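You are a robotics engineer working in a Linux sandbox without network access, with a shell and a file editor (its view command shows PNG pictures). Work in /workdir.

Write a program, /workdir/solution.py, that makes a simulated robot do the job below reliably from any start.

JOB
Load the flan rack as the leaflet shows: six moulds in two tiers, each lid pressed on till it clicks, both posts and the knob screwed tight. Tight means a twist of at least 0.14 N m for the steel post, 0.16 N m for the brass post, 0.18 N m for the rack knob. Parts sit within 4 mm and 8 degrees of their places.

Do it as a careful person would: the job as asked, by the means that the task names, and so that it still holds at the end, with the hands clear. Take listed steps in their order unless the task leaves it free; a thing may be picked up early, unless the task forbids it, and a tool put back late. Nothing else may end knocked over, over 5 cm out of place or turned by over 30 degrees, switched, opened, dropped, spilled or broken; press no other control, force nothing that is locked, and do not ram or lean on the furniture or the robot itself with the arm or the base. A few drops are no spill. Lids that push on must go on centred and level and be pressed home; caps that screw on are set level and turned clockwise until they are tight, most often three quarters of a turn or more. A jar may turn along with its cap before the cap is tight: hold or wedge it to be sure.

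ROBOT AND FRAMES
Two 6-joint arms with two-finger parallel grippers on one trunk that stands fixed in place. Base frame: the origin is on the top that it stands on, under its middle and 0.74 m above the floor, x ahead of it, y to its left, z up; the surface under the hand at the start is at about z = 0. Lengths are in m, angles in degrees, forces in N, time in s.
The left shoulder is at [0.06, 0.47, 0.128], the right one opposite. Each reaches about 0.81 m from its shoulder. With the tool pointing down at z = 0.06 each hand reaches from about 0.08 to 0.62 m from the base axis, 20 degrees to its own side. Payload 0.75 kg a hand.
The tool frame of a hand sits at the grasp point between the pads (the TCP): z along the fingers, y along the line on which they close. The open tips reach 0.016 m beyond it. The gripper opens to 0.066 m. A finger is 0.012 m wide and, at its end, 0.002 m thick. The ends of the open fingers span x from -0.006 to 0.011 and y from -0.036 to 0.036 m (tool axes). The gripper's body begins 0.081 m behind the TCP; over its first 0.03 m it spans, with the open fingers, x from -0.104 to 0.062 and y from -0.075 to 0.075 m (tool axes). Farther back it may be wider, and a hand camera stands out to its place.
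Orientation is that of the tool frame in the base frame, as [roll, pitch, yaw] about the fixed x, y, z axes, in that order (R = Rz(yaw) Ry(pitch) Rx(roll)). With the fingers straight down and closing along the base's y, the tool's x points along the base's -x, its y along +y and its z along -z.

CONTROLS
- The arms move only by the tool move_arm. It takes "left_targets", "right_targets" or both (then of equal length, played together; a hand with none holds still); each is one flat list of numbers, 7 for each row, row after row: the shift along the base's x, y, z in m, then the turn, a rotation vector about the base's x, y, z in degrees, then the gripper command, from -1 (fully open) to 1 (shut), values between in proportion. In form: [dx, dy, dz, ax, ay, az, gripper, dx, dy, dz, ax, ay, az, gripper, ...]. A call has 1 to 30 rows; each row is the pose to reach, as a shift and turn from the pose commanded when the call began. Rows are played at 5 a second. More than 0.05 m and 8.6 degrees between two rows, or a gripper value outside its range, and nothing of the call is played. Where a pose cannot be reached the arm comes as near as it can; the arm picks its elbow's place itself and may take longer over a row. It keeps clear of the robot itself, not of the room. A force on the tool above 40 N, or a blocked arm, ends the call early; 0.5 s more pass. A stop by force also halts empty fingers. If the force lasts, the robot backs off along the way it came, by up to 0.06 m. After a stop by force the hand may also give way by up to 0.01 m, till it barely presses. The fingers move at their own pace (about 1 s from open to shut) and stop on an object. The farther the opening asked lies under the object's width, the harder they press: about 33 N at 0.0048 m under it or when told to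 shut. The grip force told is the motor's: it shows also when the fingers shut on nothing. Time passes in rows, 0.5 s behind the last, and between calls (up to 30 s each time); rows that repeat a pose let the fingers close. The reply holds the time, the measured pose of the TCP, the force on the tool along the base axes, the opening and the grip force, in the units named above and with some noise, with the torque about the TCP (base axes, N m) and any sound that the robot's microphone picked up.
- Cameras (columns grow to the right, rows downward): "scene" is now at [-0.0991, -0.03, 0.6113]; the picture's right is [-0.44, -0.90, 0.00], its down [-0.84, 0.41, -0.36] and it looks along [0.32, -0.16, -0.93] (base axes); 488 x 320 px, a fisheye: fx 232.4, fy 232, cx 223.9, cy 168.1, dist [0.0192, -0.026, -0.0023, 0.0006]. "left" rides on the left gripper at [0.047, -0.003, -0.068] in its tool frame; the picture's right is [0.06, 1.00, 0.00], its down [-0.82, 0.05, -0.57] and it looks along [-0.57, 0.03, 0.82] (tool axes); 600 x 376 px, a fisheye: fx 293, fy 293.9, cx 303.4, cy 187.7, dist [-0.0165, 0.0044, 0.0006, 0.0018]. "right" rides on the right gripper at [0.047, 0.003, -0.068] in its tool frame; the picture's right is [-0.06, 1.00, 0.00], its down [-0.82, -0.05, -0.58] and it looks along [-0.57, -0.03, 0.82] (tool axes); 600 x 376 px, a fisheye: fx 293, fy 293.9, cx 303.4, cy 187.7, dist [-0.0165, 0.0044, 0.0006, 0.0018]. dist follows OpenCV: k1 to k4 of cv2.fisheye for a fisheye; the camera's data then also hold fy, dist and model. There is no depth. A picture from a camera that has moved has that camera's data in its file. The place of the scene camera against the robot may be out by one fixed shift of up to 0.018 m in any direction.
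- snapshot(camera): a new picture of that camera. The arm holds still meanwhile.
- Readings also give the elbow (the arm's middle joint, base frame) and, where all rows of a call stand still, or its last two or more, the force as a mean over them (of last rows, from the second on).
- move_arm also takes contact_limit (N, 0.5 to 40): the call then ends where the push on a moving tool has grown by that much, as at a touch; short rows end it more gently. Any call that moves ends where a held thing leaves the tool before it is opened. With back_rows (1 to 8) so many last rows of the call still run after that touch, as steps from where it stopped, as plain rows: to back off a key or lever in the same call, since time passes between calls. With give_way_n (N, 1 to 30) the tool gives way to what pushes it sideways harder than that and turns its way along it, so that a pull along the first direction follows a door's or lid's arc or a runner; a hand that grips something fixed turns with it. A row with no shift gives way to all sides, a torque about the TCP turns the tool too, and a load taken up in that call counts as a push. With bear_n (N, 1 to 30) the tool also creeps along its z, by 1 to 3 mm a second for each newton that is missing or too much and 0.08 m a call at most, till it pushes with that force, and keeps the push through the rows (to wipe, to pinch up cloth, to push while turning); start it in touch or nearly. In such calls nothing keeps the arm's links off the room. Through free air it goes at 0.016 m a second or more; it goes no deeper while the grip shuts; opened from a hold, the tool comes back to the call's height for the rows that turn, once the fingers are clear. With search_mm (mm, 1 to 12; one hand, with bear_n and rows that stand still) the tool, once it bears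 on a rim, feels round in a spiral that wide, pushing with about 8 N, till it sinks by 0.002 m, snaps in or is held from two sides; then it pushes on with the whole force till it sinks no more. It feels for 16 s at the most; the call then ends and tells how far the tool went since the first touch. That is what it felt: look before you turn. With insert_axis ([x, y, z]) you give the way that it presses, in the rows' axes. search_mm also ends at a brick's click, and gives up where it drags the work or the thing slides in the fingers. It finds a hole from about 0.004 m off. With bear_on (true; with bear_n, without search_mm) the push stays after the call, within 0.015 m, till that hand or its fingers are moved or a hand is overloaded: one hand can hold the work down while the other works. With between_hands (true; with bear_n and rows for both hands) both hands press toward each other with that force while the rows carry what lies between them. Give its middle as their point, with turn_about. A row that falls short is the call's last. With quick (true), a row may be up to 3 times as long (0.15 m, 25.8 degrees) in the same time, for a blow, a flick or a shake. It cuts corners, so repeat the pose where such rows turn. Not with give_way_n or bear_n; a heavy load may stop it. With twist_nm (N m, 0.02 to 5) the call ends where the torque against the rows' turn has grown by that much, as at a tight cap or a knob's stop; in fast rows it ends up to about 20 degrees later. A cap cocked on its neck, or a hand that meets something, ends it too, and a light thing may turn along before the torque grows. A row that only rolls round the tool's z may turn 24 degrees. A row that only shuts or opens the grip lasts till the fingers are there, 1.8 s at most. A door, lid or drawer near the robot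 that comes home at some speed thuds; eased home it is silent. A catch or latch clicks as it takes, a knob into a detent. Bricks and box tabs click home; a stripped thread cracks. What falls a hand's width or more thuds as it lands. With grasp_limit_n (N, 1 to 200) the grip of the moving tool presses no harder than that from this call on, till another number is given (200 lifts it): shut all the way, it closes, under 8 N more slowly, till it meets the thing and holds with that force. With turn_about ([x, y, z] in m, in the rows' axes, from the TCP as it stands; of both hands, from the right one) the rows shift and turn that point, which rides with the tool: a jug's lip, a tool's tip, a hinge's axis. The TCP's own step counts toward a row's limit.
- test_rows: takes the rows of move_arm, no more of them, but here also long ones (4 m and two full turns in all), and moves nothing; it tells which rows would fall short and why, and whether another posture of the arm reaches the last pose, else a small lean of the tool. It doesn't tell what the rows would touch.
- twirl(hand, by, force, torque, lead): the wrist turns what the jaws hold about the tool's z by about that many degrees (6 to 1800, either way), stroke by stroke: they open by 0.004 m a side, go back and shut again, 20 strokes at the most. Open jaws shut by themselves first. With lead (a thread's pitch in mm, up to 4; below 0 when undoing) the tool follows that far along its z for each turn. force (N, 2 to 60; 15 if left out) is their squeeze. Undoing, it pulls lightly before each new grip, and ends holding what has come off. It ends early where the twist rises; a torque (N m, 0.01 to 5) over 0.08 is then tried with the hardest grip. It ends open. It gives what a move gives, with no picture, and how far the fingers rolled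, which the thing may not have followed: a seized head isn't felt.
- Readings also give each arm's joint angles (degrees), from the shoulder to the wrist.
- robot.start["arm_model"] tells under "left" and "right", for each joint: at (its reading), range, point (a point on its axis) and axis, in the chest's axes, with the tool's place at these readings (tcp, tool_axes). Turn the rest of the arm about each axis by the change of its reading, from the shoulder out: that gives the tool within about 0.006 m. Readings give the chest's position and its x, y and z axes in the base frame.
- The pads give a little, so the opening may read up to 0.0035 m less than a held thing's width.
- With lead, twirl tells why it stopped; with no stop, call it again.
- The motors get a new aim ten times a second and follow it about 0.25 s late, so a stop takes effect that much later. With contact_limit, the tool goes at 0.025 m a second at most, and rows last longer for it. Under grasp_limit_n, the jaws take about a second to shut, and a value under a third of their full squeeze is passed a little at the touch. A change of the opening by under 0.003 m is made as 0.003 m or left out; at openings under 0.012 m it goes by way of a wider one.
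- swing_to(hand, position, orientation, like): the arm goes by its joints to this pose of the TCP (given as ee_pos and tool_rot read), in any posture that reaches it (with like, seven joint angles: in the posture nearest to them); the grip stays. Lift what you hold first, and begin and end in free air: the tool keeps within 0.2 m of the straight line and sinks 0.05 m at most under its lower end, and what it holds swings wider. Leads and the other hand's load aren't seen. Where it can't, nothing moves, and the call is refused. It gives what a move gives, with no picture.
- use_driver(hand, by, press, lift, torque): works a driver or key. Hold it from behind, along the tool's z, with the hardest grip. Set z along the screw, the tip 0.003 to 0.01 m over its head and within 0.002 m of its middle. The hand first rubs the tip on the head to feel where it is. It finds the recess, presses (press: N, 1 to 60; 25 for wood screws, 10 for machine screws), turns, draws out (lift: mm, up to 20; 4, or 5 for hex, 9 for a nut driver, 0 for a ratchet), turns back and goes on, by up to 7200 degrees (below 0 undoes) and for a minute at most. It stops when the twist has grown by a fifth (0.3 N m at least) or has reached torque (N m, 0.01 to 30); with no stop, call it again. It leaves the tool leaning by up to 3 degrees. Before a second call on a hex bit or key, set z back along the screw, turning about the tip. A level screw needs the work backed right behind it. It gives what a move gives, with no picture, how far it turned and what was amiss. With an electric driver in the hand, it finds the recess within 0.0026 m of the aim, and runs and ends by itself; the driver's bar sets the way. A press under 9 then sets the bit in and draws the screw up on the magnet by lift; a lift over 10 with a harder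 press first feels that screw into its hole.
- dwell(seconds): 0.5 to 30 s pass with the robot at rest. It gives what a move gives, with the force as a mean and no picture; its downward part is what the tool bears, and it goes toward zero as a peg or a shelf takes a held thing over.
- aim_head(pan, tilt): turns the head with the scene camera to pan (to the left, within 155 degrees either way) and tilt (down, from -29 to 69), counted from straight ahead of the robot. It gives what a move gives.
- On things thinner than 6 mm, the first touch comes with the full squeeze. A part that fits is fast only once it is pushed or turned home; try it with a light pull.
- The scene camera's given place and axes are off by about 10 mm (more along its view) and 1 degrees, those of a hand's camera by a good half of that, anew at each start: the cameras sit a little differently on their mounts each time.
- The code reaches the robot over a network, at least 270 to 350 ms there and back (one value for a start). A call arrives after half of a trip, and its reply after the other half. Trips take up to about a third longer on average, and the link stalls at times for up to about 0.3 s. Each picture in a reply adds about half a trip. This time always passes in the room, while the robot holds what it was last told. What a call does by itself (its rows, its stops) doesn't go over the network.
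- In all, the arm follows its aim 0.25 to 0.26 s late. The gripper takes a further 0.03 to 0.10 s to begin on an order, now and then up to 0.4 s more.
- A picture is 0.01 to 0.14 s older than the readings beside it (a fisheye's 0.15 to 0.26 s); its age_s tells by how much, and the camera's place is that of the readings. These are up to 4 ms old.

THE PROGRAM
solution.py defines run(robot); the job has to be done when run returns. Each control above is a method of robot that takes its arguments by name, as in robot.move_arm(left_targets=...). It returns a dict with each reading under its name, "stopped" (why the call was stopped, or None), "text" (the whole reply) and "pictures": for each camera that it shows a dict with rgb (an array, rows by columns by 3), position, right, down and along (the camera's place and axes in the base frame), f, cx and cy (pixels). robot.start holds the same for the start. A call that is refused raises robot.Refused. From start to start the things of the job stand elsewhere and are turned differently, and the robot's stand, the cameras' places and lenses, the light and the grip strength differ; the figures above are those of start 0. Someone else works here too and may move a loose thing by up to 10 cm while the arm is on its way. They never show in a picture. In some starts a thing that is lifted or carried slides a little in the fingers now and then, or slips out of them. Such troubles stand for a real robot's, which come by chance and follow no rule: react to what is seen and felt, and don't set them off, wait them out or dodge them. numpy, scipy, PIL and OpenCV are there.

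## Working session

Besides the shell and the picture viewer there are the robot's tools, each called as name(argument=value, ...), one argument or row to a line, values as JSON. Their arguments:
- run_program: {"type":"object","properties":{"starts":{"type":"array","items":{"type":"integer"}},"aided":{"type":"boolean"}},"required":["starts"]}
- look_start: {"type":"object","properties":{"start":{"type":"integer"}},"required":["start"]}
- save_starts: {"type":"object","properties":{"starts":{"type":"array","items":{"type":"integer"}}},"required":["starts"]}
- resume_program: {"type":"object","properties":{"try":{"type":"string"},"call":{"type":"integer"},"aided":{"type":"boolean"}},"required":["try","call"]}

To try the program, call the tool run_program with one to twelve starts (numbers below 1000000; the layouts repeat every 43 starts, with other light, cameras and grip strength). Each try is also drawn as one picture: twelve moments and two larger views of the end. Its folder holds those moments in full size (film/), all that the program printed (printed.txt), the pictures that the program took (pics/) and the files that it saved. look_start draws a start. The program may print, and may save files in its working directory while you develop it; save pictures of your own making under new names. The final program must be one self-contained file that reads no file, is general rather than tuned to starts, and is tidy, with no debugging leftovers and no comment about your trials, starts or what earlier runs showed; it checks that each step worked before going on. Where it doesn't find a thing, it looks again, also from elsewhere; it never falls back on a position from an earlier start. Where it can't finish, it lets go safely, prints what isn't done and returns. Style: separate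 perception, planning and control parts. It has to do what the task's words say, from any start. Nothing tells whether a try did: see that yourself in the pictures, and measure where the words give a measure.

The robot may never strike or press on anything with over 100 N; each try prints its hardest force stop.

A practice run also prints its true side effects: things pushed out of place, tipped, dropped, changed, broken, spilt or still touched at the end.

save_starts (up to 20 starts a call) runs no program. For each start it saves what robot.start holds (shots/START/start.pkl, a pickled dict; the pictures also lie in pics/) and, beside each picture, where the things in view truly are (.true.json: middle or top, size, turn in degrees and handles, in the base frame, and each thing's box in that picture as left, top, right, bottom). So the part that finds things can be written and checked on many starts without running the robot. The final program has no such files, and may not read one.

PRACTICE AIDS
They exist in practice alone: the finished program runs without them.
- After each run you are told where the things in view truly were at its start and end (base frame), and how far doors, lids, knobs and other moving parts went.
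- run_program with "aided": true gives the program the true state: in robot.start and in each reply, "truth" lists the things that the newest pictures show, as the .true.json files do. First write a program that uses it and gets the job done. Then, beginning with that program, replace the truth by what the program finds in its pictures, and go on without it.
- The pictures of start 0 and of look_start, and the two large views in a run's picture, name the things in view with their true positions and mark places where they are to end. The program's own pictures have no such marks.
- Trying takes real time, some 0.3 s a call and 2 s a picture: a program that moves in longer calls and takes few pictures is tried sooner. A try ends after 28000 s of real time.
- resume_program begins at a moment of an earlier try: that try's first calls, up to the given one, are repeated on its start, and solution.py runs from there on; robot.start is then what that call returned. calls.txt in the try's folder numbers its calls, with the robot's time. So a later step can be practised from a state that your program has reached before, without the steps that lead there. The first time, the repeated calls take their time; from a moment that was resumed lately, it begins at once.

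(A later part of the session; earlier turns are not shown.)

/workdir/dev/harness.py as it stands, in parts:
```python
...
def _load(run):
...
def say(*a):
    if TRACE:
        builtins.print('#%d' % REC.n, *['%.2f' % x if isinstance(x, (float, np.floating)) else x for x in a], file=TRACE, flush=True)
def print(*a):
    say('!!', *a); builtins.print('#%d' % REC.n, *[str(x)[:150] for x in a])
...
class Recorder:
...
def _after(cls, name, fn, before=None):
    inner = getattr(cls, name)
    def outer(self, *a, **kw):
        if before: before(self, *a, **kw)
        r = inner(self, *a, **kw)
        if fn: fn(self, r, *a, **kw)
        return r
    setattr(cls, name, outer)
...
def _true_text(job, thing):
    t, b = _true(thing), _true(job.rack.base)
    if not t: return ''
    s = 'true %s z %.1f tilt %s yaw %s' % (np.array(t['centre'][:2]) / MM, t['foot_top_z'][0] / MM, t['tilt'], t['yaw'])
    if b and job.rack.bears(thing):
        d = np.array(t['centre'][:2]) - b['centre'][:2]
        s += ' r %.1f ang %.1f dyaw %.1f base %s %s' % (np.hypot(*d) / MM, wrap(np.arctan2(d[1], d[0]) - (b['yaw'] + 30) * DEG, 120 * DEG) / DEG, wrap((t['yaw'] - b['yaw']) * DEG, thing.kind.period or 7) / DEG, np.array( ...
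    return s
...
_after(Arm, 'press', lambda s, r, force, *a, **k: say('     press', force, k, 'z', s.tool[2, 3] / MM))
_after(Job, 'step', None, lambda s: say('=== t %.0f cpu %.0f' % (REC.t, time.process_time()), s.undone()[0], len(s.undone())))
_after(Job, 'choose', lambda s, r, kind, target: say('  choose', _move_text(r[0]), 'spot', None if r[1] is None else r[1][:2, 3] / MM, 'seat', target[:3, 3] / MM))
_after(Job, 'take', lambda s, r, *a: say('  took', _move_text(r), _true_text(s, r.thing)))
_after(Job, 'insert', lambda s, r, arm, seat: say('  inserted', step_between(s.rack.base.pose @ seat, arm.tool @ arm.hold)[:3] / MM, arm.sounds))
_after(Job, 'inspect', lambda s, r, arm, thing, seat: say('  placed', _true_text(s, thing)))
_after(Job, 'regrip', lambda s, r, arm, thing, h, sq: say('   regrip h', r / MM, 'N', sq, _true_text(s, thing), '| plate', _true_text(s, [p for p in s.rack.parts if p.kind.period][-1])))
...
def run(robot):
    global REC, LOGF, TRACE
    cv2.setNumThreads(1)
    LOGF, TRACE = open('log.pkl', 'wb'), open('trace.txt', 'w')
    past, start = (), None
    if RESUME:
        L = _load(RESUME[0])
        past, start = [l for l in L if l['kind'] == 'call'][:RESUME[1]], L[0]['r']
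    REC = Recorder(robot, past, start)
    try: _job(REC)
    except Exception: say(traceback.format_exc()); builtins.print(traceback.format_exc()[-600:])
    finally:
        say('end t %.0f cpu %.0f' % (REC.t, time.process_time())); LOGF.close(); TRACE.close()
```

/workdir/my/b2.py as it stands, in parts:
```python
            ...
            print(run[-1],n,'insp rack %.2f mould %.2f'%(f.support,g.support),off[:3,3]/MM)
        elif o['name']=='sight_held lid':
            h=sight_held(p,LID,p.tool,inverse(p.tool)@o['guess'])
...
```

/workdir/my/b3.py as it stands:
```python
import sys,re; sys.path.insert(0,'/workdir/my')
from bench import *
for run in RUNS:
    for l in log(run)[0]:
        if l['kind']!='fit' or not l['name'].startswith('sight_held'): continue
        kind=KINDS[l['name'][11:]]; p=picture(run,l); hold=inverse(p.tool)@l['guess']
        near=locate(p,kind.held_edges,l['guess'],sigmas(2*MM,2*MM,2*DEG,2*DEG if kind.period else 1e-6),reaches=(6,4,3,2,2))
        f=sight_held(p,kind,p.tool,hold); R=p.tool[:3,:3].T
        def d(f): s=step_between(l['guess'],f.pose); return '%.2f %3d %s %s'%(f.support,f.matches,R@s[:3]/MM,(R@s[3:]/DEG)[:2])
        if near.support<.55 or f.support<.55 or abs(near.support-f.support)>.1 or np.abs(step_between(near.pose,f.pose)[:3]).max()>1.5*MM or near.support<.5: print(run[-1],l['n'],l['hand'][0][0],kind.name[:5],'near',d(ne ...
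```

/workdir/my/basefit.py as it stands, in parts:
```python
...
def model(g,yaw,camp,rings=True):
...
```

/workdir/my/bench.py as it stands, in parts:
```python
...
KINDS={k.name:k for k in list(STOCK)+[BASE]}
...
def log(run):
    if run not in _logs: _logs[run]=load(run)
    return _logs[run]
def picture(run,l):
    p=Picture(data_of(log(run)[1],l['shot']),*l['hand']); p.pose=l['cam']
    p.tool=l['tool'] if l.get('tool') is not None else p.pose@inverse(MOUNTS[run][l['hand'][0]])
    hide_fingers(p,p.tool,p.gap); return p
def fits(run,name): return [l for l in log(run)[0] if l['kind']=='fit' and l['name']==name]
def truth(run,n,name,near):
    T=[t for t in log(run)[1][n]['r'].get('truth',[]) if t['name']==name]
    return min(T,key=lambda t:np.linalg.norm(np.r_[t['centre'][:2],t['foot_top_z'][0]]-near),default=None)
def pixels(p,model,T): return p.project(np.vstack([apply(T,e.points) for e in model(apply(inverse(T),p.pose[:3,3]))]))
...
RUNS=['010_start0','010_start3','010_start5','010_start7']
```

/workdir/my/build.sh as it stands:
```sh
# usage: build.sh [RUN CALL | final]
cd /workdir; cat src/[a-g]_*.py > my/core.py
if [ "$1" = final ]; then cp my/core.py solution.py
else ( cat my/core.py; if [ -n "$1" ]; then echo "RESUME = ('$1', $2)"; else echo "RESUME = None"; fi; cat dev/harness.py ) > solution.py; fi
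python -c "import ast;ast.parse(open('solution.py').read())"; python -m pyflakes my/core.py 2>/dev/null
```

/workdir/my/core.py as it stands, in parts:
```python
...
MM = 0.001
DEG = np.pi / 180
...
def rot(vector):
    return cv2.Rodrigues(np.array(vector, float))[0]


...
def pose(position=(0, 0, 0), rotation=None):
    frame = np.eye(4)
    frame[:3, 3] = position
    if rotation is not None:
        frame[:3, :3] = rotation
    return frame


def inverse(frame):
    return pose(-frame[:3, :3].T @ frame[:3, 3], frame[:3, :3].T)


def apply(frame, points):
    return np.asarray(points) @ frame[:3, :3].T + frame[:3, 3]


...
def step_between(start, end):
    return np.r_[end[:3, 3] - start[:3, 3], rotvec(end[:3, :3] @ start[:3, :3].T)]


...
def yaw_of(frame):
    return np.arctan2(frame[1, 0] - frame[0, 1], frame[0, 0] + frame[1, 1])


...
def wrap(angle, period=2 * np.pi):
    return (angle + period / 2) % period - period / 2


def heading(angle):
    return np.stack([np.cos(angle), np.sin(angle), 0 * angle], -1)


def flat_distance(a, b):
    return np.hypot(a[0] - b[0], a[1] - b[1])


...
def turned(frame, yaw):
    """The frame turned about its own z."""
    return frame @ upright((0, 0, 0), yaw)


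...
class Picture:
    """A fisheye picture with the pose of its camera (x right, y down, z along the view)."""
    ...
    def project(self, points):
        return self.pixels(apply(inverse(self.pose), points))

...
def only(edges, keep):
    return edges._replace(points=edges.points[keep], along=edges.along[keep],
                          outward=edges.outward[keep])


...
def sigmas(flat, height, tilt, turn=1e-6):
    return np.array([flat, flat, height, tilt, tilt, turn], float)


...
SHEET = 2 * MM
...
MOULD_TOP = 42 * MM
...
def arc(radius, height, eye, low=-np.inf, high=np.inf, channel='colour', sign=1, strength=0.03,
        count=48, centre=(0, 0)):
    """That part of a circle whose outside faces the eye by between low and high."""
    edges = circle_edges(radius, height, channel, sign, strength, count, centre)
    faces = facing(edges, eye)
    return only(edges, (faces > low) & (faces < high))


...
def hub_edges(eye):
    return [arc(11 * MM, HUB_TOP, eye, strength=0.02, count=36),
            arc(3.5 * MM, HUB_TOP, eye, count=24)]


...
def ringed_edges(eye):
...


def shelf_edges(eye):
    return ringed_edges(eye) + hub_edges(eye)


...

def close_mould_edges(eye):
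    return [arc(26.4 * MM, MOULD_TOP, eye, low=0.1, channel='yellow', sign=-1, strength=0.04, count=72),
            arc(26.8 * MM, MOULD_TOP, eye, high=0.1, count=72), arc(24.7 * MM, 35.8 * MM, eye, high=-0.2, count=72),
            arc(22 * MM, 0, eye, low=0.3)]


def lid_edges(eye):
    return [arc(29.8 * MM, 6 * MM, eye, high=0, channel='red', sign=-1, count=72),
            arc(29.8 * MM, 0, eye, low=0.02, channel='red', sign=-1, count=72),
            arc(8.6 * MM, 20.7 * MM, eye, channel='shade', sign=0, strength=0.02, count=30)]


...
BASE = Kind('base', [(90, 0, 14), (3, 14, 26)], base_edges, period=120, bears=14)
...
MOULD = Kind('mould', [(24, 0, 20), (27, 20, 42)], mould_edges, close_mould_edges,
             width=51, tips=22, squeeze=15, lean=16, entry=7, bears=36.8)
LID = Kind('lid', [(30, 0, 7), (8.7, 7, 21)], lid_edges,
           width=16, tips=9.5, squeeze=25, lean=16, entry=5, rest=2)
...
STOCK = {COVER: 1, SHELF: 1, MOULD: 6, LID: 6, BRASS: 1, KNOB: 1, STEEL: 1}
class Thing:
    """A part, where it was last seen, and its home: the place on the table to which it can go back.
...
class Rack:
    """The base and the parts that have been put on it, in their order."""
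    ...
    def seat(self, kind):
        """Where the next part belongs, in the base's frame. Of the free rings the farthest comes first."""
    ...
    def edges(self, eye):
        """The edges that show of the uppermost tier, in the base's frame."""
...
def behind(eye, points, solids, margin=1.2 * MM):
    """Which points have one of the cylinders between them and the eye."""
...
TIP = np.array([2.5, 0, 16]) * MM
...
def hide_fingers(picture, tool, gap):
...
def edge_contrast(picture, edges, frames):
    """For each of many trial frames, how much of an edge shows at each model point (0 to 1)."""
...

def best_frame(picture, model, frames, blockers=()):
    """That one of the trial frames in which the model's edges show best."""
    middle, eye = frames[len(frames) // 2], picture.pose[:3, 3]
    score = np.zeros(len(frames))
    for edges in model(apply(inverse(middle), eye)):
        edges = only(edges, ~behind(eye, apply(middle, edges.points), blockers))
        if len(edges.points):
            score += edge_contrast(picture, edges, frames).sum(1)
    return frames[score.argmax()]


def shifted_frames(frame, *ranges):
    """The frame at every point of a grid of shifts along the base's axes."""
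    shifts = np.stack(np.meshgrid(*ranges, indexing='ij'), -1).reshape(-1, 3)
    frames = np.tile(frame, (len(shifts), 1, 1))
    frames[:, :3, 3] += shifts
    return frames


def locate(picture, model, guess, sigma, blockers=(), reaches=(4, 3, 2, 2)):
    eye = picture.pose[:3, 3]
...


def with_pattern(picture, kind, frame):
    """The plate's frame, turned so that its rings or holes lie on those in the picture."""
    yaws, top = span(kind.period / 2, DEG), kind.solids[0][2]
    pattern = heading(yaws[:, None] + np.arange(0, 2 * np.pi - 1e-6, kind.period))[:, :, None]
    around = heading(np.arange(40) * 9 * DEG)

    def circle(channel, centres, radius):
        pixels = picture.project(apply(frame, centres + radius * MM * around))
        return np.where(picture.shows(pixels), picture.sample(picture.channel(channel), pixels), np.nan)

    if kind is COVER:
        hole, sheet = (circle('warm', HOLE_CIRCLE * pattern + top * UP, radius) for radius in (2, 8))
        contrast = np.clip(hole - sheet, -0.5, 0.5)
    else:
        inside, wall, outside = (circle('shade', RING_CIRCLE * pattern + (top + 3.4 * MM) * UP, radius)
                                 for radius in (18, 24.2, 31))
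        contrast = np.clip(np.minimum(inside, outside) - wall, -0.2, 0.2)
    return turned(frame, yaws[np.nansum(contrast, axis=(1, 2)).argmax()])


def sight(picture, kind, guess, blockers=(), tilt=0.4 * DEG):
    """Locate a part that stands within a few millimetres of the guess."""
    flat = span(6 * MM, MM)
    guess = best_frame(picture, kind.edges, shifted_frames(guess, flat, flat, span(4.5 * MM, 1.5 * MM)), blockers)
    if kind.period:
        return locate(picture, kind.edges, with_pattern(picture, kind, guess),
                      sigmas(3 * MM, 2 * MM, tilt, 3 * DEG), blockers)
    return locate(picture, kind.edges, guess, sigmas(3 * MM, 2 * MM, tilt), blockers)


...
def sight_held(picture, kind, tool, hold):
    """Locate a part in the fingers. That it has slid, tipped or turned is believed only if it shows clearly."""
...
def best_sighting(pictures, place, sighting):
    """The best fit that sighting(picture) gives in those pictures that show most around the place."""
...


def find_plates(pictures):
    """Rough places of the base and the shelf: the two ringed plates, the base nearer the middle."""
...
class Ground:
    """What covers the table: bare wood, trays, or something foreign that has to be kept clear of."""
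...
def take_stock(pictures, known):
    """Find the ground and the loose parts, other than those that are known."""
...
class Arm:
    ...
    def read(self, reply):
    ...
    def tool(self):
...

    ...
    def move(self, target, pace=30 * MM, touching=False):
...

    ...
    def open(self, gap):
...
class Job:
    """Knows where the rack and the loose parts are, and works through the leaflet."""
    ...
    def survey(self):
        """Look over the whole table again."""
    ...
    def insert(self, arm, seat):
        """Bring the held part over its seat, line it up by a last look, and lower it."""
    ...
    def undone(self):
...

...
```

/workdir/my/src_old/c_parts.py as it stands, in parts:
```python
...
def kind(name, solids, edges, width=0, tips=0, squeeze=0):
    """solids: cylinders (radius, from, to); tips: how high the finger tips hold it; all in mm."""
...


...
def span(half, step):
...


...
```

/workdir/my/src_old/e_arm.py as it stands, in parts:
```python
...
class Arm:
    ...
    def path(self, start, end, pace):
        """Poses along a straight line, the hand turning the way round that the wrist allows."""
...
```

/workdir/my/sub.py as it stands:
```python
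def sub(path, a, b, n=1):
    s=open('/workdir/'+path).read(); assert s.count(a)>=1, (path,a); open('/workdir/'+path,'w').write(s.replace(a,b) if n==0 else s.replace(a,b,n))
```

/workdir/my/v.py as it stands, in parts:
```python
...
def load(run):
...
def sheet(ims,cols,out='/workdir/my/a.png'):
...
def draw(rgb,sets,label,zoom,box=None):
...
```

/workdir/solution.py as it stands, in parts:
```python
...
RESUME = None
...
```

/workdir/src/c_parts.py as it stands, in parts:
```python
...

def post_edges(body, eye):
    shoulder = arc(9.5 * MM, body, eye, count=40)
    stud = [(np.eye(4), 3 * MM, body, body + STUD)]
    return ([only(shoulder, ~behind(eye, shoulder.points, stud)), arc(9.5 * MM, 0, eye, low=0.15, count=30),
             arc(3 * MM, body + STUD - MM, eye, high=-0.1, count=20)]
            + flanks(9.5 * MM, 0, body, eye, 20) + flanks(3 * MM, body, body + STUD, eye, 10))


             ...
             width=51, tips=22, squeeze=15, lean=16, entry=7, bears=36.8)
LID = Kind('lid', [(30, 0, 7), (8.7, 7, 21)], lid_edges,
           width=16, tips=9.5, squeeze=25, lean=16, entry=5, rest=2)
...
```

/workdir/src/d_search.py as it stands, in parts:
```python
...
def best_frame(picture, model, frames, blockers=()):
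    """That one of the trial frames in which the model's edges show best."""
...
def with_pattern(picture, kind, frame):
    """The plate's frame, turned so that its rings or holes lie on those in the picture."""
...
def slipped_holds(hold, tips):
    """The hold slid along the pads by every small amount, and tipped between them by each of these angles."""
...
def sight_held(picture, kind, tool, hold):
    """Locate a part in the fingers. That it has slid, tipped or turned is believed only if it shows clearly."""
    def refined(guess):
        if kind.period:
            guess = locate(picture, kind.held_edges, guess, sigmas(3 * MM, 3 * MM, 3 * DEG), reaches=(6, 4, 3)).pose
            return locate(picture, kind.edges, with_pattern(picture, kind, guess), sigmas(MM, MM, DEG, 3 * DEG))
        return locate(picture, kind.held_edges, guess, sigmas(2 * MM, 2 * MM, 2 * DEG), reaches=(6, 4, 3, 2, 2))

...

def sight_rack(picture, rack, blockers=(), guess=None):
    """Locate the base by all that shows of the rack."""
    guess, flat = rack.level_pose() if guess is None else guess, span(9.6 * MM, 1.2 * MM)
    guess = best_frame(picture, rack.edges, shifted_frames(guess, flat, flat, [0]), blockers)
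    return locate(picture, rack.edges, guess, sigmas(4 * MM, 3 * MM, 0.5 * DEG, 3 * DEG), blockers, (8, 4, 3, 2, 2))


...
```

View /workdir/my/a.png

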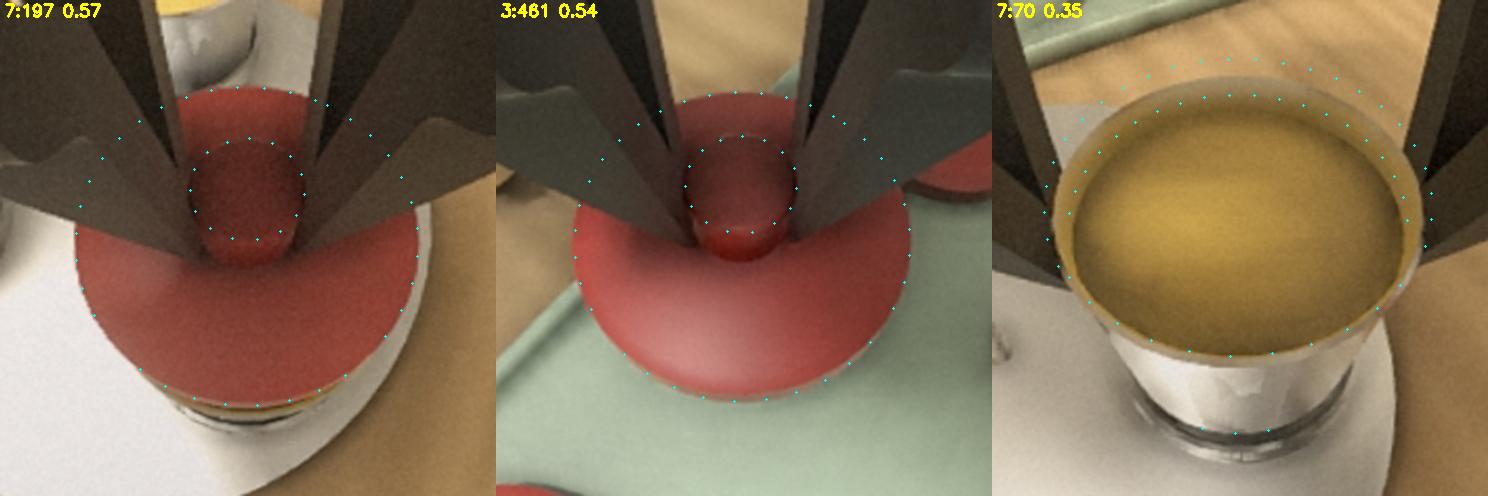

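```bash
cd /workdir && cat > my/b5.py <<'E'
import sys,re; sys.path.insert(0,'/workdir/my')
from bench import *
items=[(run,l,picture(run,l)) for run in RUNS for l in fits(run,'sight_held lid') if (run[-1],l['n']) not in (('7',248),)]
def test(label,model,tilt=4):
    D=[];S=[];T=[]
    for run,l,p in items:
      for t in (-4,4):
        g=l['guess']; g=pose(g[:3,3],rot(p.tool[:3,1]*t*DEG)@g[:3,:3])
        f=locate(p,model,g,sigmas(2*MM,2*MM,tilt*DEG),reaches=(6,4,3,2,2)); R=p.tool[:3,:3].T
        s=step_between(l['guess']@pose([0,0,3*MM]),f.pose@pose([0,0,3*MM])); D.append(np.r_[R@s[:3]/MM,(R@s[3:]/DEG)[:2]]); S.append(f.support)
    print('%-22s sup %.2f min %.2f'%(label,np.mean(S),min(S)),np.mean(D,0),np.std(D,0))
def red(r,z,eye,**k): return arc(r*MM,z*MM,eye,channel='red',sign=-1,count=72,**k)
def knob(eye,r=8.6,z=20.7,sign=1,s=.02,**k): return arc(r*MM,z*MM,eye,channel='shade',sign=sign,strength=s,count=30,**k)
test('old',LID.edges)
test('rim only',lambda e:LID.edges(e)[:2])
test('top only',lambda e:[red(29.8,6,e)])
test('top 5 only',lambda e:[red(29.8,5,e)])
test('6/3',lambda e:[red(29.8,6,e,high=0),red(29.8,3,e,low=0)])
for z in (0,3,6):
  for r,kz in ((8.6,20.7),(8.2,21),(8.8,20)):
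    test('6/%d knob %.1f %.1f'%(z,r,kz),lambda e:[red(29.8,6,e,high=0),red(29.8,z,e,low=0),knob(e,r,kz,s=.012)])
E
python my/b5.py
```

```text
old                    sup 0.65 min 0.50 [ 0.1  0.1 -0.2  0.   0.2] [ 0.6  0.2  0.6  0.8  1.3]
rim only               sup 0.75 min 0.54 [ 0.   0.1 -0.7  0.5  1.5] [ 0.6  0.2  0.7  0.9  2. ]
top only               sup 0.76 min 0.47 [ 0.3  0.1 -0.3  0.6 -0. ] [ 0.6  0.2  0.6  0.9  1.9]
top 5 only             sup 0.75 min 0.43 [ 0.3  0.2 -1.3  0.6 -0.1] [ 0.6  0.2  0.7  0.8  2. ]
6/3                    sup 0.75 min 0.52 [ 0.2  0.1 -0.6  0.6  1.1] [ 0.6  0.2  0.7  0.9  2. ]
6/0 knob 8.6 20.7      sup 0.64 min 0.46 [ 0.1  0.1 -0.3  0.3  0.5] [ 0.5  0.2  0.7  1.   1.6]
6/0 knob 8.2 21.0      sup 0.68 min 0.49 [ 0.1  0.1 -0.3  0.2  0.7] [ 0.6  0.2  0.6  0.8  1.6]
6/0 knob 8.8 20.0      sup 0.64 min 0.47 [ 0.1  0.1 -0.5  0.2  1. ] [ 0.6  0.2  0.7  0.9  1.7]
6/3 knob 8.6 20.7      sup 0.62 min 0.32 [ 0.1  0.1 -0.3  0.4  0.6] [ 0.6  0.3  0.7  1.   1.7]
6/3 knob 8.2 21.0      sup 0.64 min 0.36 [ 0.1  0.1 -0.3  0.4  0.6] [ 0.6  0.3  0.6  0.9  1.5]
6/3 knob 8.8 20.0      sup 0.64 min 0.43 [ 0.1  0.1 -0.5  0.3  1.1] [ 0.6  0.3  0.7  1.   1.7]
6/6 knob 8.6 20.7      sup 0.70 min 0.36 [ 0.2  0.1 -0.2  0.4  0.2] [ 0.6  0.2  0.6  0.8  1.5]
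6/6 knob 8.2 21.0      sup 0.73 min 0.37 [ 0.2  0.1 -0.4  0.3  0.6] [ 0.6  0.2  0.6  0.8  1.4]
6/6 knob 8.8 20.0      sup 0.70 min 0.38 [ 0.2  0.1 -0.5  0.3  0.6] [ 0.6  0.2  0.6  0.7  1.5]
```

```bash
cd /workdir && python - <<'E'
import sys; sys.path.insert(0,'my')
from sub import sub
P='src/c_parts.py'
sub(P,"def post_edges","""def close_lid_edges(eye):
    return [arc(29.8 * MM, 6 * MM, eye, channel='red', sign=-1, count=72),
            arc(8.2 * MM, 21 * MM, eye, channel='shade', strength=0.012, count=30)]


def post_edges""")
sub(P,"(8.7, 7, 21)], lid_edges,","(8.7, 7, 21)], lid_edges, close_lid_edges,")
P='src/d_search.py'
s=open(P).read(); a=s.index('    def refined(guess)'); b=s.index('def sight_rack')
s=s[:a]+'''    def refined(guess, reaches):
        return locate(picture, kind.held_edges, guess, sigmas(2 * MM, 2 * MM, 2 * DEG), reaches=reaches)

    fit = refined(tool @ hold, (6, 4, 3, 2, 2))
    guesses = [best_frame(picture, kind.held_edges, tool @ slipped_holds(hold, middle + span(3 * DEG, 1.5 * DEG)))
               for middle in span(15 * DEG, 7.5 * DEG)]
    slipped = max((refined(guess, (4, 3, 2, 2)) for guess in guesses), key=lambda fit: fit.support)
    if slipped.support > fit.support + (0.12 if fit.support > 0.5 else 0):
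        fit = slipped
    if kind.period:
        return locate(picture, kind.edges, with_pattern(picture, kind, fit.pose), sigmas(MM, MM, 0.5 * DEG, 3 * DEG))
    return fit


'''+s[b:]
open(P,'w').write(s)
E
sh my/build.sh;  python my/b3.py | cut -c1-150
```

```text
0 138 r mould near 0.53  39 [ 0.8 -0.  -1.2] [-1.2  0.7] | wide 0.82  56 [  3.4   0.4 -11.3] [-0.1 -0.4]
0 161 l mould near 0.24  18 [ 0.5  2.2  1.3] [-1.2  2. ] | wide 0.74  54 [-0.9 -0.1 -4.9] [ 0.1 -0.6]
0 459 l shelf near 0.82  75 [-0.6 -0.2  0.3] [ 0.1 -0.6] | wide 0.45  83 [-0.6 -0.2  0.2] [-6.9 -0.5]
0 944 r cover near 0.88  85 [ 0.2  0.4  0.1] [-0.2 -0.3] | wide 0.71  90 [ 0.1  0.3  0.3] [-0.3 -0.2]
3 169 r lid near 0.40  25 [ 1.5  0.7 -1.5] [-1.3  1. ] | wide 0.59  38 [ 2.7  0.8 -0.7] [-2.   8.7]
7 70 r mould near 0.42  33 [ 1.5  0.4 -2.4] [ 0.  -1.6] | wide 0.44  38 [ 0.7  0.5  7.4] [-0.9  0.3]
7 409 l shelf near 0.81  82 [ 0.2 -0.2  0.3] [-0.2 -0.4] | wide 0.67 120 [ 0.1 -0.2  0.3] [-0.3 -0.3]
```

```bash
cd /workdir && cat > my/b4.py <<'E'
import sys,re; sys.path.insert(0,'/workdir/my')
from bench import *
ims=[]
for it in sys.argv[1].split(','):
    run='010_start'+it.split(':')[0]; n=int(it.split(':')[1])
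    l=[l for l in log(run)[0] if l['kind']=='fit' and l['n']==n and 'held' in l['name']][0]; p=picture(run,l); kind=KINDS[l['name'][11:]]
    f=sight_held(p,kind,p.tool,inverse(p.tool)@l['guess'])
    px=pixels(p,kind.edges if kind.period else kind.held_edges,f.pose)
    ims.append(draw(p.rgb,[px],it+' %.2f'%f.support,1.3))
sheet(ims,2)
E
python my/b4.py 0:459,7:70
```

```text
(no output)
```

View /workdir/my/a.png

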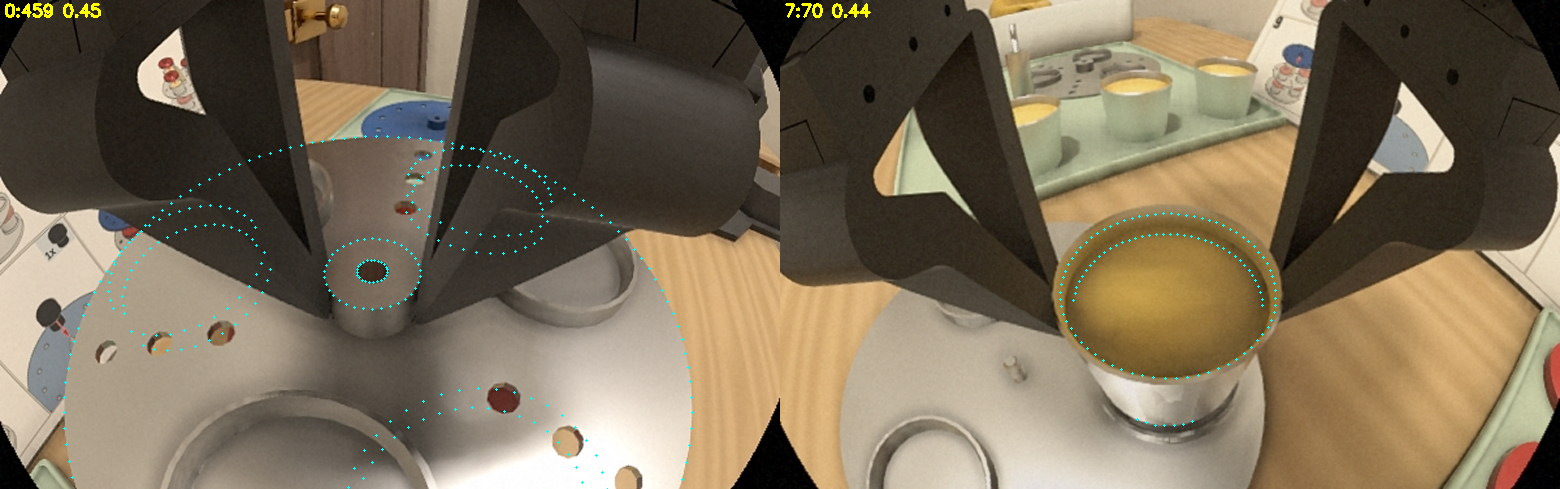

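```bash
cd /workdir && cat > my/b6.py <<'E'
import sys,re; sys.path.insert(0,'/workdir/my')
from bench import *
run='010_start0'; l=[l for l in fits(run,'sight_held shelf')][0]; p=picture(run,l); T=l['fit'][0]
for x,y in ((504,398),(567,441),(629,481),(221,333),(160,343),(106,352),(519,398),(488,398)):
    u=np.array([600-(x+.5)/1.3-.5,376-(y+.5)/1.3-.5])
    r=least_squares(lambda v:p.project(apply(T,[v[0]*MM,v[1]*MM,SHEET]))-u,[0,0]).x
    print(r,'r %.1f ang %.1f'%(np.hypot(*r),np.degrees(np.arctan2(r[1],r[0]))))
items=[(run,l,picture(run,l)) for run in RUNS for l in fits(run,'sight_held mould')]
def test(label,model):
    MOULD.held_edges=model; D=[];S=[];o=[]
    for run,l,p in items:
        f=sight_held(p,MOULD,p.tool,inverse(p.tool)@l['guess']); R=p.tool[:3,:3].T
        s=step_between(l['guess'],f.pose); d=np.r_[R@s[:3]/MM,(R@s[3:]/DEG)[:2]]
        if (run[-1],l['n']) in (('0',138),('0',161),('7',70)): o.append('%.2f %s'%(f.support,d[[0,2,4]]))
        else: D.append(d); S.append(f.support)
    print('%-10s sup %.2f min %.2f'%(label,np.mean(S),min(S)),np.mean(D,0),np.std(D,0),*o)
def glow(e,**k): return arc(26.4*MM,42*MM,e,channel='yellow',sign=-1,strength=.04,count=72,**k)
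def outer(e,**k): return arc(26.8*MM,42*MM,e,count=72,**k)
def flan(e,**k): return arc(24.7*MM,35.8*MM,e,high=-0.2,count=72,**k)
def foot(e): return arc(22*MM,0,e,low=0.3)
test('now',lambda e:[glow(e,low=.1),outer(e,high=.1),flan(e),foot(e)])
test('no flan',lambda e:[glow(e,low=.1),outer(e,high=.1),foot(e)])
test('flan shade',lambda e:[glow(e,low=.1),outer(e,high=.1),flan(e,channel='shade',strength=.015),foot(e)])
test('+glow',lambda e:[glow(e,low=-.3),outer(e,high=.1,strength=.02),flan(e,channel='shade',strength=.015),foot(e)])
E
python my/b6.py
```

```text
[ 20.  -34.7] r 40.0 ang -60.0
[ 28.9 -49.9] r 57.7 ang -59.9
[ 38.2 -65.7] r 76.0 ang -59.9
[-39.9   0. ] r 39.9 ang 180.0
[-57.7   0.2] r 57.7 ang 179.8
[-75.8  -0. ] r 75.8 ang -180.0
[ 23.3 -36. ] r 42.9 ang -57.1
[ 16.6 -33.3] r 37.2 ang -63.5
now        sup 0.70 min 0.56 [-0.6  0.   0.7 -0.3 -0.4] [ 0.7  0.3  0.7  0.4  0.5] 0.82 [  3.4 -11.3  -0.4] 0.74 [-0.9 -4.9 -0.6] 0.44 [ 0.7  7.4  0.3]
no flan    sup 0.79 min 0.70 [-0.4  0.   0.7 -0.3 -0.2] [ 0.8  0.3  0.8  0.5  0.5] 0.76 [ 0.9 -1.3  0.9] 0.81 [-2.5  5.2  0.9] 0.85 [ 1.2  2.2 -0.6]
flan shade sup 0.70 min 0.53 [-0.6 -0.   0.7 -0.2 -0.4] [ 0.7  0.2  0.7  0.4  0.5] 0.81 [  2.1 -10.5  -1.2] 0.74 [-0.8 -5.  -0.5] 0.72 [ 1.2  2.2 -0.7]
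+glow      sup 0.69 min 0.55 [-0.7  0.   0.7 -0.3 -0.5] [ 0.6  0.3  0.7  0.4  0.5] 0.87 [  3.5 -11.3  -0.3] 0.72 [-0.8 -5.  -0.5] 0.72 [ 1.2  2.2 -0.7]
```

```bash
cd /workdir && cat > my/b7.py <<'E'
import sys,re; sys.path.insert(0,'/workdir/my')
from bench import *
for run in ('010_start0','010_start7'):
  for l in fits(run,'sight_held mould'):
    t=truth(run,l['n'],'flan mould',l['guess'][:3,3]); print(run[-1],l['n'],l['hand'][0][0],'true - expected',(np.r_[t['centre'][:2],t['foot_top_z'][0]]-l['guess'][:3,3])/MM,t['tilt'],'gap %.1f'%(l['hand'][2]/MM))
E
python my/b7.py; python my/b4.py 0:138,0:161
```

```text
0 64 l true - expected [ 2.9  2.8 -3.7] 1 gap 49.9
0 81 r true - expected [-1.9  0.7  0.6] 0 gap 49.9
0 138 r true - expected [-4.4 -1.9 10.8] 1 gap 47.2
0 161 l true - expected [ 3.5  1.8  2.5] 1 gap 48.7
0 183 l true - expected [ 3.5  2.2 -2.1] 1 gap 50.4
0 649 l true - expected [ 3.4  1.1 -4.1] 0 gap 50.8
0 666 r true - expected [-2.1  0.2 -0.8] 1 gap 49.8
0 690 l true - expected [ 3.1  0.6 -2.7] 0 gap 51.7
0 716 l true - expected [ 2.8  2.4 -3.2] 0 gap 51.4
0 734 r true - expected [-1.6  1.5 -1.4] 0 gap 51.2
7 70 r true - expected [ 1.4  3.9 -3.5] 0 gap 51.0
7 92 l true - expected [ 3.2  5.  -1.4] 0 gap 50.6
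7 113 l true - expected [ 4.   4.3 -2.7] 1 gap 51.0
```

View /workdir/my/a.png

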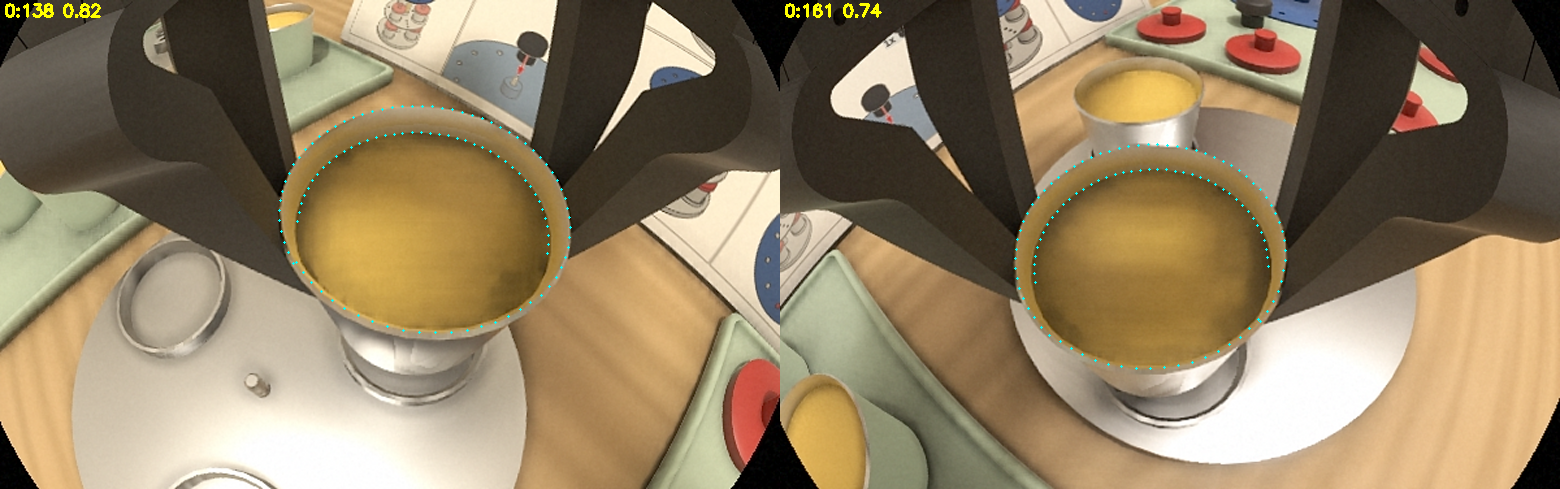

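```bash
cd /workdir && cat > my/sub.py <<'E'
def sub(path,a,b,n=0):
    path=path if path.startswith('/') else '/workdir/'+path
    s=open(path).read(); assert s.count(a)>=1, (path,a); open(path,'w').write(s.replace(a,b) if n==0 else s.replace(a,b,n))
def cut(path,a,b,new):
    path=path if path.startswith('/') else '/workdir/'+path
    s=open(path).read(); i=s.index(a); open(path,'w').write(s[:i]+new+s[s.index(b,i):])
E
cp my/core.py my/core_old.py; python - <<'E'
import sys; sys.path.insert(0,'my')
from sub import sub,cut
P='src/c_parts.py'
cut(P,"def close_mould_edges","def lid_edges","""def close_mould_edges(eye):
    return [arc(26.4 * MM, MOULD_TOP, eye, low=-0.3, channel='yellow', sign=-1, strength=0.04, count=72),
            arc(26.8 * MM, MOULD_TOP, eye, high=0.1, strength=0.02, count=72),
            arc(24.7 * MM, 35.8 * MM, eye, high=-0.2, channel='shade', strength=0.015, count=72),
            arc(22 * MM, 0, eye, low=0.3)]


""")
sub(P,"""    return ringed_edges(eye) + hub_edges(eye)
""","""    holes = [arc(3 * MM, SHEET, eye, low=0, count=14, centre=radius * MM * way)
             for radius in (40, 57.8, 75.9) for way in heading(np.array([60, 180, 300]) * DEG)]
    return ringed_edges(eye) + hub_edges(eye) + holes
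""")
P='src/d_search.py'
cut(P,"def best_frame","def shifted_frames",'''def frame_scores(picture, model, frames, blockers=()):
    """How well the model's edges show in each of the trial frames, which lie near the middle one."""
    middle, eye = frames[len(frames) // 2], picture.pose[:3, 3]
    scores = np.zeros(len(frames))
    for edges in model(apply(inverse(middle), eye)):
        edges = only(edges, ~behind(eye, apply(middle, edges.points), blockers))
        if len(edges.points):
            scores += edge_contrast(picture, edges, frames).sum(1)
    return scores


def best_frame(picture, model, frames, blockers=()):
    return frames[frame_scores(picture, model, frames, blockers).argmax()]


''')
cut(P,"def with_pattern","def sight(",'''def with_pattern(picture, kind, frame, sigma, blockers=(), reaches=(4, 3, 2, 2)):
    """Locate a plate whose middle is known, turning it so that its rings and holes lie on those in the picture."""
    guesses = []
    for middle in span(kind.period / 2, 15 * DEG)[1:]:
        frames = np.array([turned(frame, middle + yaw) for yaw in span(7.5 * DEG, 0.75 * DEG)])
        scores = frame_scores(picture, kind.edges, frames, blockers)
        guesses.append((scores.max() - scores.mean(), frames[scores.argmax()]))
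    guesses.sort(key=lambda guess: -guess[0])
    fit = max((locate(picture, kind.edges, guess, sigma, blockers, reaches) for _, guess in guesses[:2]),
              key=lambda fit: fit.support)
    turn = yaw_of(inverse(frame) @ fit.pose)
    return fit._replace(pose=turned(fit.pose, wrap(turn, kind.period) - turn))


''')
sub(P,"""        return locate(picture, kind.edges, with_pattern(picture, kind, guess),
                      sigmas(3 * MM, 2 * MM, tilt, 3 * DEG), blockers)""","""        return with_pattern(picture, kind, guess, sigmas(3 * MM, 2 * MM, tilt, 3 * DEG), blockers)""")
sub(P,"""    if kind.period:
        return locate(picture, kind.edges, with_pattern(picture, kind, fit.pose), sigmas(MM, MM, 0.5 * DEG, 3 * DEG))
    return fit
""","""    return with_pattern(picture, kind, fit.pose, sigmas(MM, MM, 0.5 * DEG, 3 * DEG)) if kind.period else fit
""")
sub(P,"""    return locate(picture, kind.edges, with_pattern(picture, kind, guess),
                  sigmas(10 * MM, 10 * MM, 4 * DEG, 4 * DEG), reaches=(6, 4, 3, 2, 2))""","""    return with_pattern(picture, kind, guess, sigmas(10 * MM, 10 * MM, 4 * DEG, 4 * DEG), reaches=(6, 4, 3, 2, 2))""")
E
sh my/build.sh; cat > my/b8.py <<'E'
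import sys,re,time; sys.path.insert(0,'/workdir/my')
from bench import *
import core_old as O
for run in RUNS:
    L,C=log(run)
    for l in L:
        if l['kind']=='fit' and l['name'].split()[-1] in('shelf','cover'):
            kind=KINDS[l['name'].split()[-1]]; p=picture(run,l); t0=time.time()
            f=sight_held(p,kind,p.tool,inverse(p.tool)@l['guess']) if 'held' in l['name'] else sight(p,kind,l['guess'])
            print(run[-1],l['n'],l['name'],'%.2f (%.2f)'%(f.support,l['fit'][1]),step_between(l['fit'][0],f.pose)/np.r_[[MM]*3,[DEG]*3],'%.1fs'%(time.time()-t0))
E
python my/b8.py; cat my/t5.py | head -30
```

```text
0 450 sight shelf 0.79 (0.80) [-0.  -0.  -0.   0.  -0.1 -0. ] 0.3s
0 452 sight shelf 0.61 (0.75) [-0. -0. -0.  0.  0.  0.] 0.3s
0 459 sight_held shelf 0.52 (0.61) [ 0.1  0.2 -0.1 -0.1  0.1 -0.5] 0.9s
0 470 sight shelf 0.79 (0.84) [-0.   0.  -0.1 -0.1 -0.   0. ] 0.3s
0 933 sight cover 0.76 (0.76) [ 0.  0.  0.  0.  0.  0.] 0.2s
0 935 sight cover 0.77 (0.77) [ 0. -0. -0.  0.  0.  0.] 0.1s
0 944 sight_held cover 0.71 (0.65) [ 0.  0.  0. -0.  0.  0.] 0.8s
0 954 sight cover 0.59 (0.64) [ 0.1 -0.2 -0.1  0.4  0.1  0.2] 0.2s
7 397 sight shelf 0.79 (0.80) [-0.  -0.  -0.1 -0.  -0.  -0. ] 0.3s
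7 399 sight shelf 0.60 (0.76) [-0.1 -0.  -0.   0.  -0.   0. ] 0.3s
7 409 sight_held shelf 0.56 (0.66) [-0.   0.1 -0.  -0.1 -0.   0.2] 0.9s
7 420 sight shelf 0.85 (0.89) [-0.   0.1 -0.  -0.   0.  -0. ] 0.3s
import sys,time; sys.path.insert(0,'/workdir/my')
from cal import *
np.set_printoptions(precision=1)
D=pickle.load(open('/workdir/my/survey.pkl','rb'))
def pics(s,sel=None):
    P=[]
    for i,(d,tool,mount,gap) in enumerate(D[s]['pics']):
        if i%12<7:
            p=Picture(d); p.camera=i//12; p.pose=tool@mount; hide_fingers(p,tool,gap); P.append(p)
    return P
NAMES={COVER:'rack cover',SHELF:'rack shelf',MOULD:'flan mould',LID:'mould lid',STEEL:'steel post'}
def truths(s,k):
    T=D[s]['truth']
    if k in NAMES: return [np.array(t['centre']) for t in T if t['name']==NAMES[k]]
    dy=[t['centre'][1]-.168 for t in T if t['name']=='steel post'][0]
    return [np.array([.312,-.304+dy,0])] if k is BRASS else []

if __name__=='__main__':
  ims=[]
  for s in D:
    P=pics(s); t0=time.time(); o=[]; things=[Thing(BASE,D[s]['base'])]; G=None
    for p in P: hide_things(p,things)
    for k,n in ((COVER,1),(SHELF,1),(MOULD,6),(LID,6),(KNOB,1),(BRASS,1),(STEEL,1)):
        if k is KNOB: G=Ground(P,things)
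        sc=likeness(P,k,TABLE)
        if G: sc=sc*grown(G.table,-8*MM)
        pk=peaks(sc,TABLE,1.5*k.solids[0][0]+.01,n+2)
        T=truths(s,k)
        err=[min([flat_distance(a,t) for t in T]+[9])*1000 for a,_ in pk]
        if G: o.append('%s %.2f/%.2f%s e%s'%(k.name[:2],pk[n-1][1],pk[n][1],('(%.2f,%.2f)'%tuple(pk[n][0][:2]) if pk[n][1]>.7*pk[n-1][1] else ''),'%d'%max(err[:n]) if T else '(%.2f,%.2f)'%tuple(pk[0][0][:2])))
```

```bash
cd /workdir && cat > my/b9.py <<'E'
import sys,re,time; sys.path.insert(0,'/workdir/my')
from bench import *
I=[(l,picture(run,l)) for run in RUNS for l in log(run)[0] if l['kind']=='fit' and l['name'].split()[-1]=='shelf']
for r in (3,3.3,3.5,3.8):
  for low in (0,-9):
    m=lambda eye:[arc(r*MM,SHEET,eye,low=low,count=14,centre=radius*MM*way) for radius in (40,57.8,75.9) for way in heading(np.array([60,180,300])*DEG)]
    print(r,low,np.array([locate(p,m,l['fit'][0],sigmas(.1*MM,.1*MM,.05*DEG,.2*DEG),reaches=(3,2)).support for l,p in I])*100)
E
python my/b9.py; cat my/stock.py | head -30
```

```text
3 0 [ 82.3  49.1  43.6  57.4  79.4  40.   30.   67.7]
3 -9 [ 48.4  24.1  21.7  41.3  39.7  21.4  26.2  44.4]
3.3 0 [ 91.9  78.2  61.8  70.5  92.1  73.3  63.3  80.6]
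3.3 -9 [ 72.2  40.2  30.   60.3  77.8  42.1  35.7  73.8]
3.5 0 [ 91.9  92.7  71.4  75.4  93.7  91.5  71.7  87.1]
3.5 -9 [ 92.1  61.6  58.3  77.8  93.7  63.5  46.   80.2]
3.8 0 [ 90.3  92.6  80.4  73.8  88.9  93.2  79.7  80.6]
3.8 -9 [ 92.1  92.   85.8  80.2  85.7  95.2  88.9  75.4]
import sys,time,pickle; sys.path.insert(0,'/workdir/my')
from core import *
np.set_printoptions(precision=1,suppress=True,linewidth=200)
D=pickle.load(open('/workdir/my/survey.pkl','rb')); out={}
for s in D:
    P=[]
    for i,(d,tool,mount,gap) in enumerate(D[s]['pics']):
        if i%12<7:
            p=Picture(d); p.camera=i//12; p.pose=tool@mount; hide_fingers(p,tool,gap); P.append(p)
    t0=time.time(); base=Thing(BASE,D[s]['base']); G,found=take_stock(P,[base])
    out[s]=(base.pose,G.__dict__,[(t.kind.name,t.pose) for t in found])
    print(s,'%.1fs'%(time.time()-t0),len(found),[(t.kind.name[:2],int(t.position[2]*1000)) for t in found if t.position[2]<.003])
pickle.dump(out,open('/workdir/my/stock.pkl','wb'))
```

```bash
cd /workdir && python - <<'E'
import sys; sys.path.insert(0,'my')
from sub import sub,cut
sub('src/c_parts.py',"arc(3 * MM, SHEET, eye, low=0, count=14,","arc(3.8 * MM, SHEET, eye, count=10,")
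H='dev/harness.py'
sub(H,"_after(Job, 'step', None, lambda s: say('=== t %.0f cpu %.0f' % (REC.t, time.process_time()), s.undone()[0], len(s.undone())))",'''class _P(pickle.Pickler):
    def persistent_id(s, o): return ('kind', o.name) if isinstance(o, Kind) else ('robot', 0) if isinstance(o, Recorder) else None
class _U(pickle.Unpickler):
    def persistent_load(s, i): return REC if i[0] == 'robot' else next(k for k in list(STOCK) + [BASE] if k.name == i[1])
def _plain(job):
    things = job.loose + (job.rack.parts if job.rack else [])
    return dict(things=[t.__dict__ for t in things], nloose=len(job.loose), level=job.rack.level, ground=job.ground.__dict__, slack=job.slack and job.slack.side,
                rest={k: v for k, v in job.__dict__.items() if k not in ('arms', 'rack', 'ground', 'slack', 'loose')},
                arms=[{k: v for k, v in a.__dict__.items() if k not in ('kin', 'held', 'robot')} for a in job.arms])
def _restore(job, d):
    things = [Thing(t['kind'], t['pose']) for t in d['things']]
    for t, x in zip(things, d['things']): t.__dict__.update(x)
    job.loose, parts = things[:d['nloose']], things[d['nloose']:]
    job.rack = Rack(parts[0]); job.rack.parts, job.rack.level = parts, d['level']
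    job.ground = Ground.__new__(Ground); job.ground.__dict__.update(d['ground']); job.__dict__.update(d['rest'])
    for a, x in zip(job.arms, d['arms']): a.__dict__.update(x)
    job.slack = next((a for a in job.arms if a.side == d['slack']), None)
def _step(s):
    say('=== t %.0f cpu %.0f' % (REC.t, time.process_time()), s.undone()[0], len(s.undone()))
    if s.rack:
        import gzip
        with gzip.open('state_%d.pkl' % REC.n, 'wb') as f: _P(f).dump(_plain(s))
_after(Job, 'step', None, _step)
_after(Job, 'preview', lambda s, r, move, seat: say('  preview seat shift', step_between(seat, s.rack.seat(move.thing.kind))[:3] / MM))
_after(Job, 'lower', lambda s, r, arm, kind, tool: say('  lowered', step_between(tool, arm.tool)[:3] / MM, arm.sounds, _rel(arm, kind)),
       lambda s, arm, kind, tool: kind is LID and say('  before', step_between(tool, arm.tool)[:3] / MM, _rel(arm, kind)))
_after(Job, 'press_home', lambda s, r, arm: say('  pressed', _rel(arm, LID)))
_after(Arm, 'wind', lambda s, r, goal: say('   wound', r, 'idle', np.mean(s.idle_twists)))
def _rel(arm, kind):
    if kind is not LID: return str()
    p = apply(arm.tool, TIP); near = lambda name: min([t for t in REC.truth if t['name'] == name], key=lambda t: np.hypot(*(np.array(t['centre']) - p)[:2]) + abs(t['foot_top_z'][1] - p[2]), default=None)
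    a, b = near('mould lid'), near('flan mould')
    return 'lid-mould %s z %.0f tilt %s/%s' % ((np.array(a['centre']) - b['centre'])[:2] / MM, (a['foot_top_z'][0] - b['foot_top_z'][0]) / MM, a['tilt'], b['tilt']) if a and b else str()''')
sub(H,"_after(Job, 'insert', lambda s, r, arm, seat: say('  inserted', step_between(s.rack.base.pose @ seat, arm.tool @ arm.hold)[:3] / MM, arm.sounds))\n","")
sub(H,"_after(Job, 'inspect', lambda s, r, arm, thing, seat: say('  placed', _true_text(s, thing)))","_after(Job, 'inspect', lambda s, r, move, seat: say('  placed', _true_text(s, move.thing)))")
sub(H,"""    past, start = (), None
    if RESUME:
        L = _load(RESUME[0])
        past, start = [l for l in L if l['kind'] == 'call'][:RESUME[1]], L[0]['r']
    REC = Recorder(robot, past, start)
""","""    start = None
    if RESUME:
        start = pickle.load(open('/workdir/runs/%s/log.pkl' % RESUME[0], 'rb'))['r']
    REC = Recorder(robot, (), start)
    if RESUME:
        import gzip
        REC.n = RESUME[1]; init = Job.__init__
        def resumed(job, robot):
            init(job, robot); _restore(job, _U(gzip.open('/workdir/runs/%s/state_%d.pkl' % RESUME)).load())
        Job.__init__ = resumed
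""")
E
sh my/build.sh; cat > my/stock2.py <<'E'
import sys,time,pickle; sys.path.insert(0,'/workdir/my')
from core import *
np.set_printoptions(precision=1,suppress=True,linewidth=200)
D=pickle.load(open('/workdir/my/survey.pkl','rb')); old=pickle.load(open('/workdir/my/stock.pkl','rb'))
for s in D:
    P=[]
    for i,(d,tool,mount,gap) in enumerate(D[s]['pics']):
        if i%12<7:
            p=Picture(d); p.camera=i//12; p.pose=tool@mount; hide_fingers(p,tool,gap); P.append(p)
    t0=time.time(); pl=find_plates(P); t1=time.time(); base=Thing(BASE,D[s]['base'])
    b=best_sighting(P,base.position,partial(sight_plate,kind=BASE,near=base.position))
    G,found=take_stock(P,[base])
    print(s,'%.1fs %.1fs'%(t1-t0,time.time()-t1),len(found),'base off %.0f'%(flat_distance(pl[0],base.position)/MM),'%.2f yaw %.1f'%(b.support,wrap(yaw_of(b.pose)-yaw_of(base.pose),BASE.period)/DEG),[round(wrap(yaw_of(t.pose)-yaw_of(o[1]),t.kind.period)/DEG,1) for t,o in zip(found,old[s][2]) if t.kind.period])
E
python my/stock2.py
```

```text
0 5.8s 11.4s 17 base off 3 0.88 yaw 0.5 [np.float64(0.0), np.float64(-0.0)]
2 5.5s 12.0s 17 base off 3 0.93 yaw -0.2 [np.float64(0.0), np.float64(-0.0)]
3 5.7s 11.1s 17 base off 1 0.91 yaw 0.1 [np.float64(0.0), np.float64(-0.0)]
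4 4.2s 10.3s 17 base off 1 0.89 yaw 0.1 [np.float64(0.0), np.float64(0.0)]
5 5.0s 11.1s 17 base off 0 0.77 yaw 0.5 [np.float64(0.0), np.float64(-0.2)]
7 5.2s 10.8s 17 base off 3 0.81 yaw 0.9 [np.float64(-0.0), np.float64(-0.1)]
9 5.2s 11.0s 17 base off 2 0.89 yaw -0.0 [np.float64(0.0), np.float64(-0.1)]
11 5.7s 11.4s 17 base off 4 0.88 yaw 0.0 [np.float64(0.0), np.float64(-0.0)]
12 4.1s 10.8s 17 base off 0 0.93 yaw 0.1 [np.float64(-0.0), np.float64(0.0)]
14 4.6s 11.1s 17 base off 1 0.91 yaw 0.1 [np.float64(0.0), np.float64(0.0)]
16 4.2s 10.9s 17 base off 1 0.88 yaw -0.1 [np.float64(0.0), np.float64(0.0)]
18 5.1s 11.3s 17 base off 1 0.88 yaw -0.0 [np.float64(0.0), np.float64(-0.0)]
```

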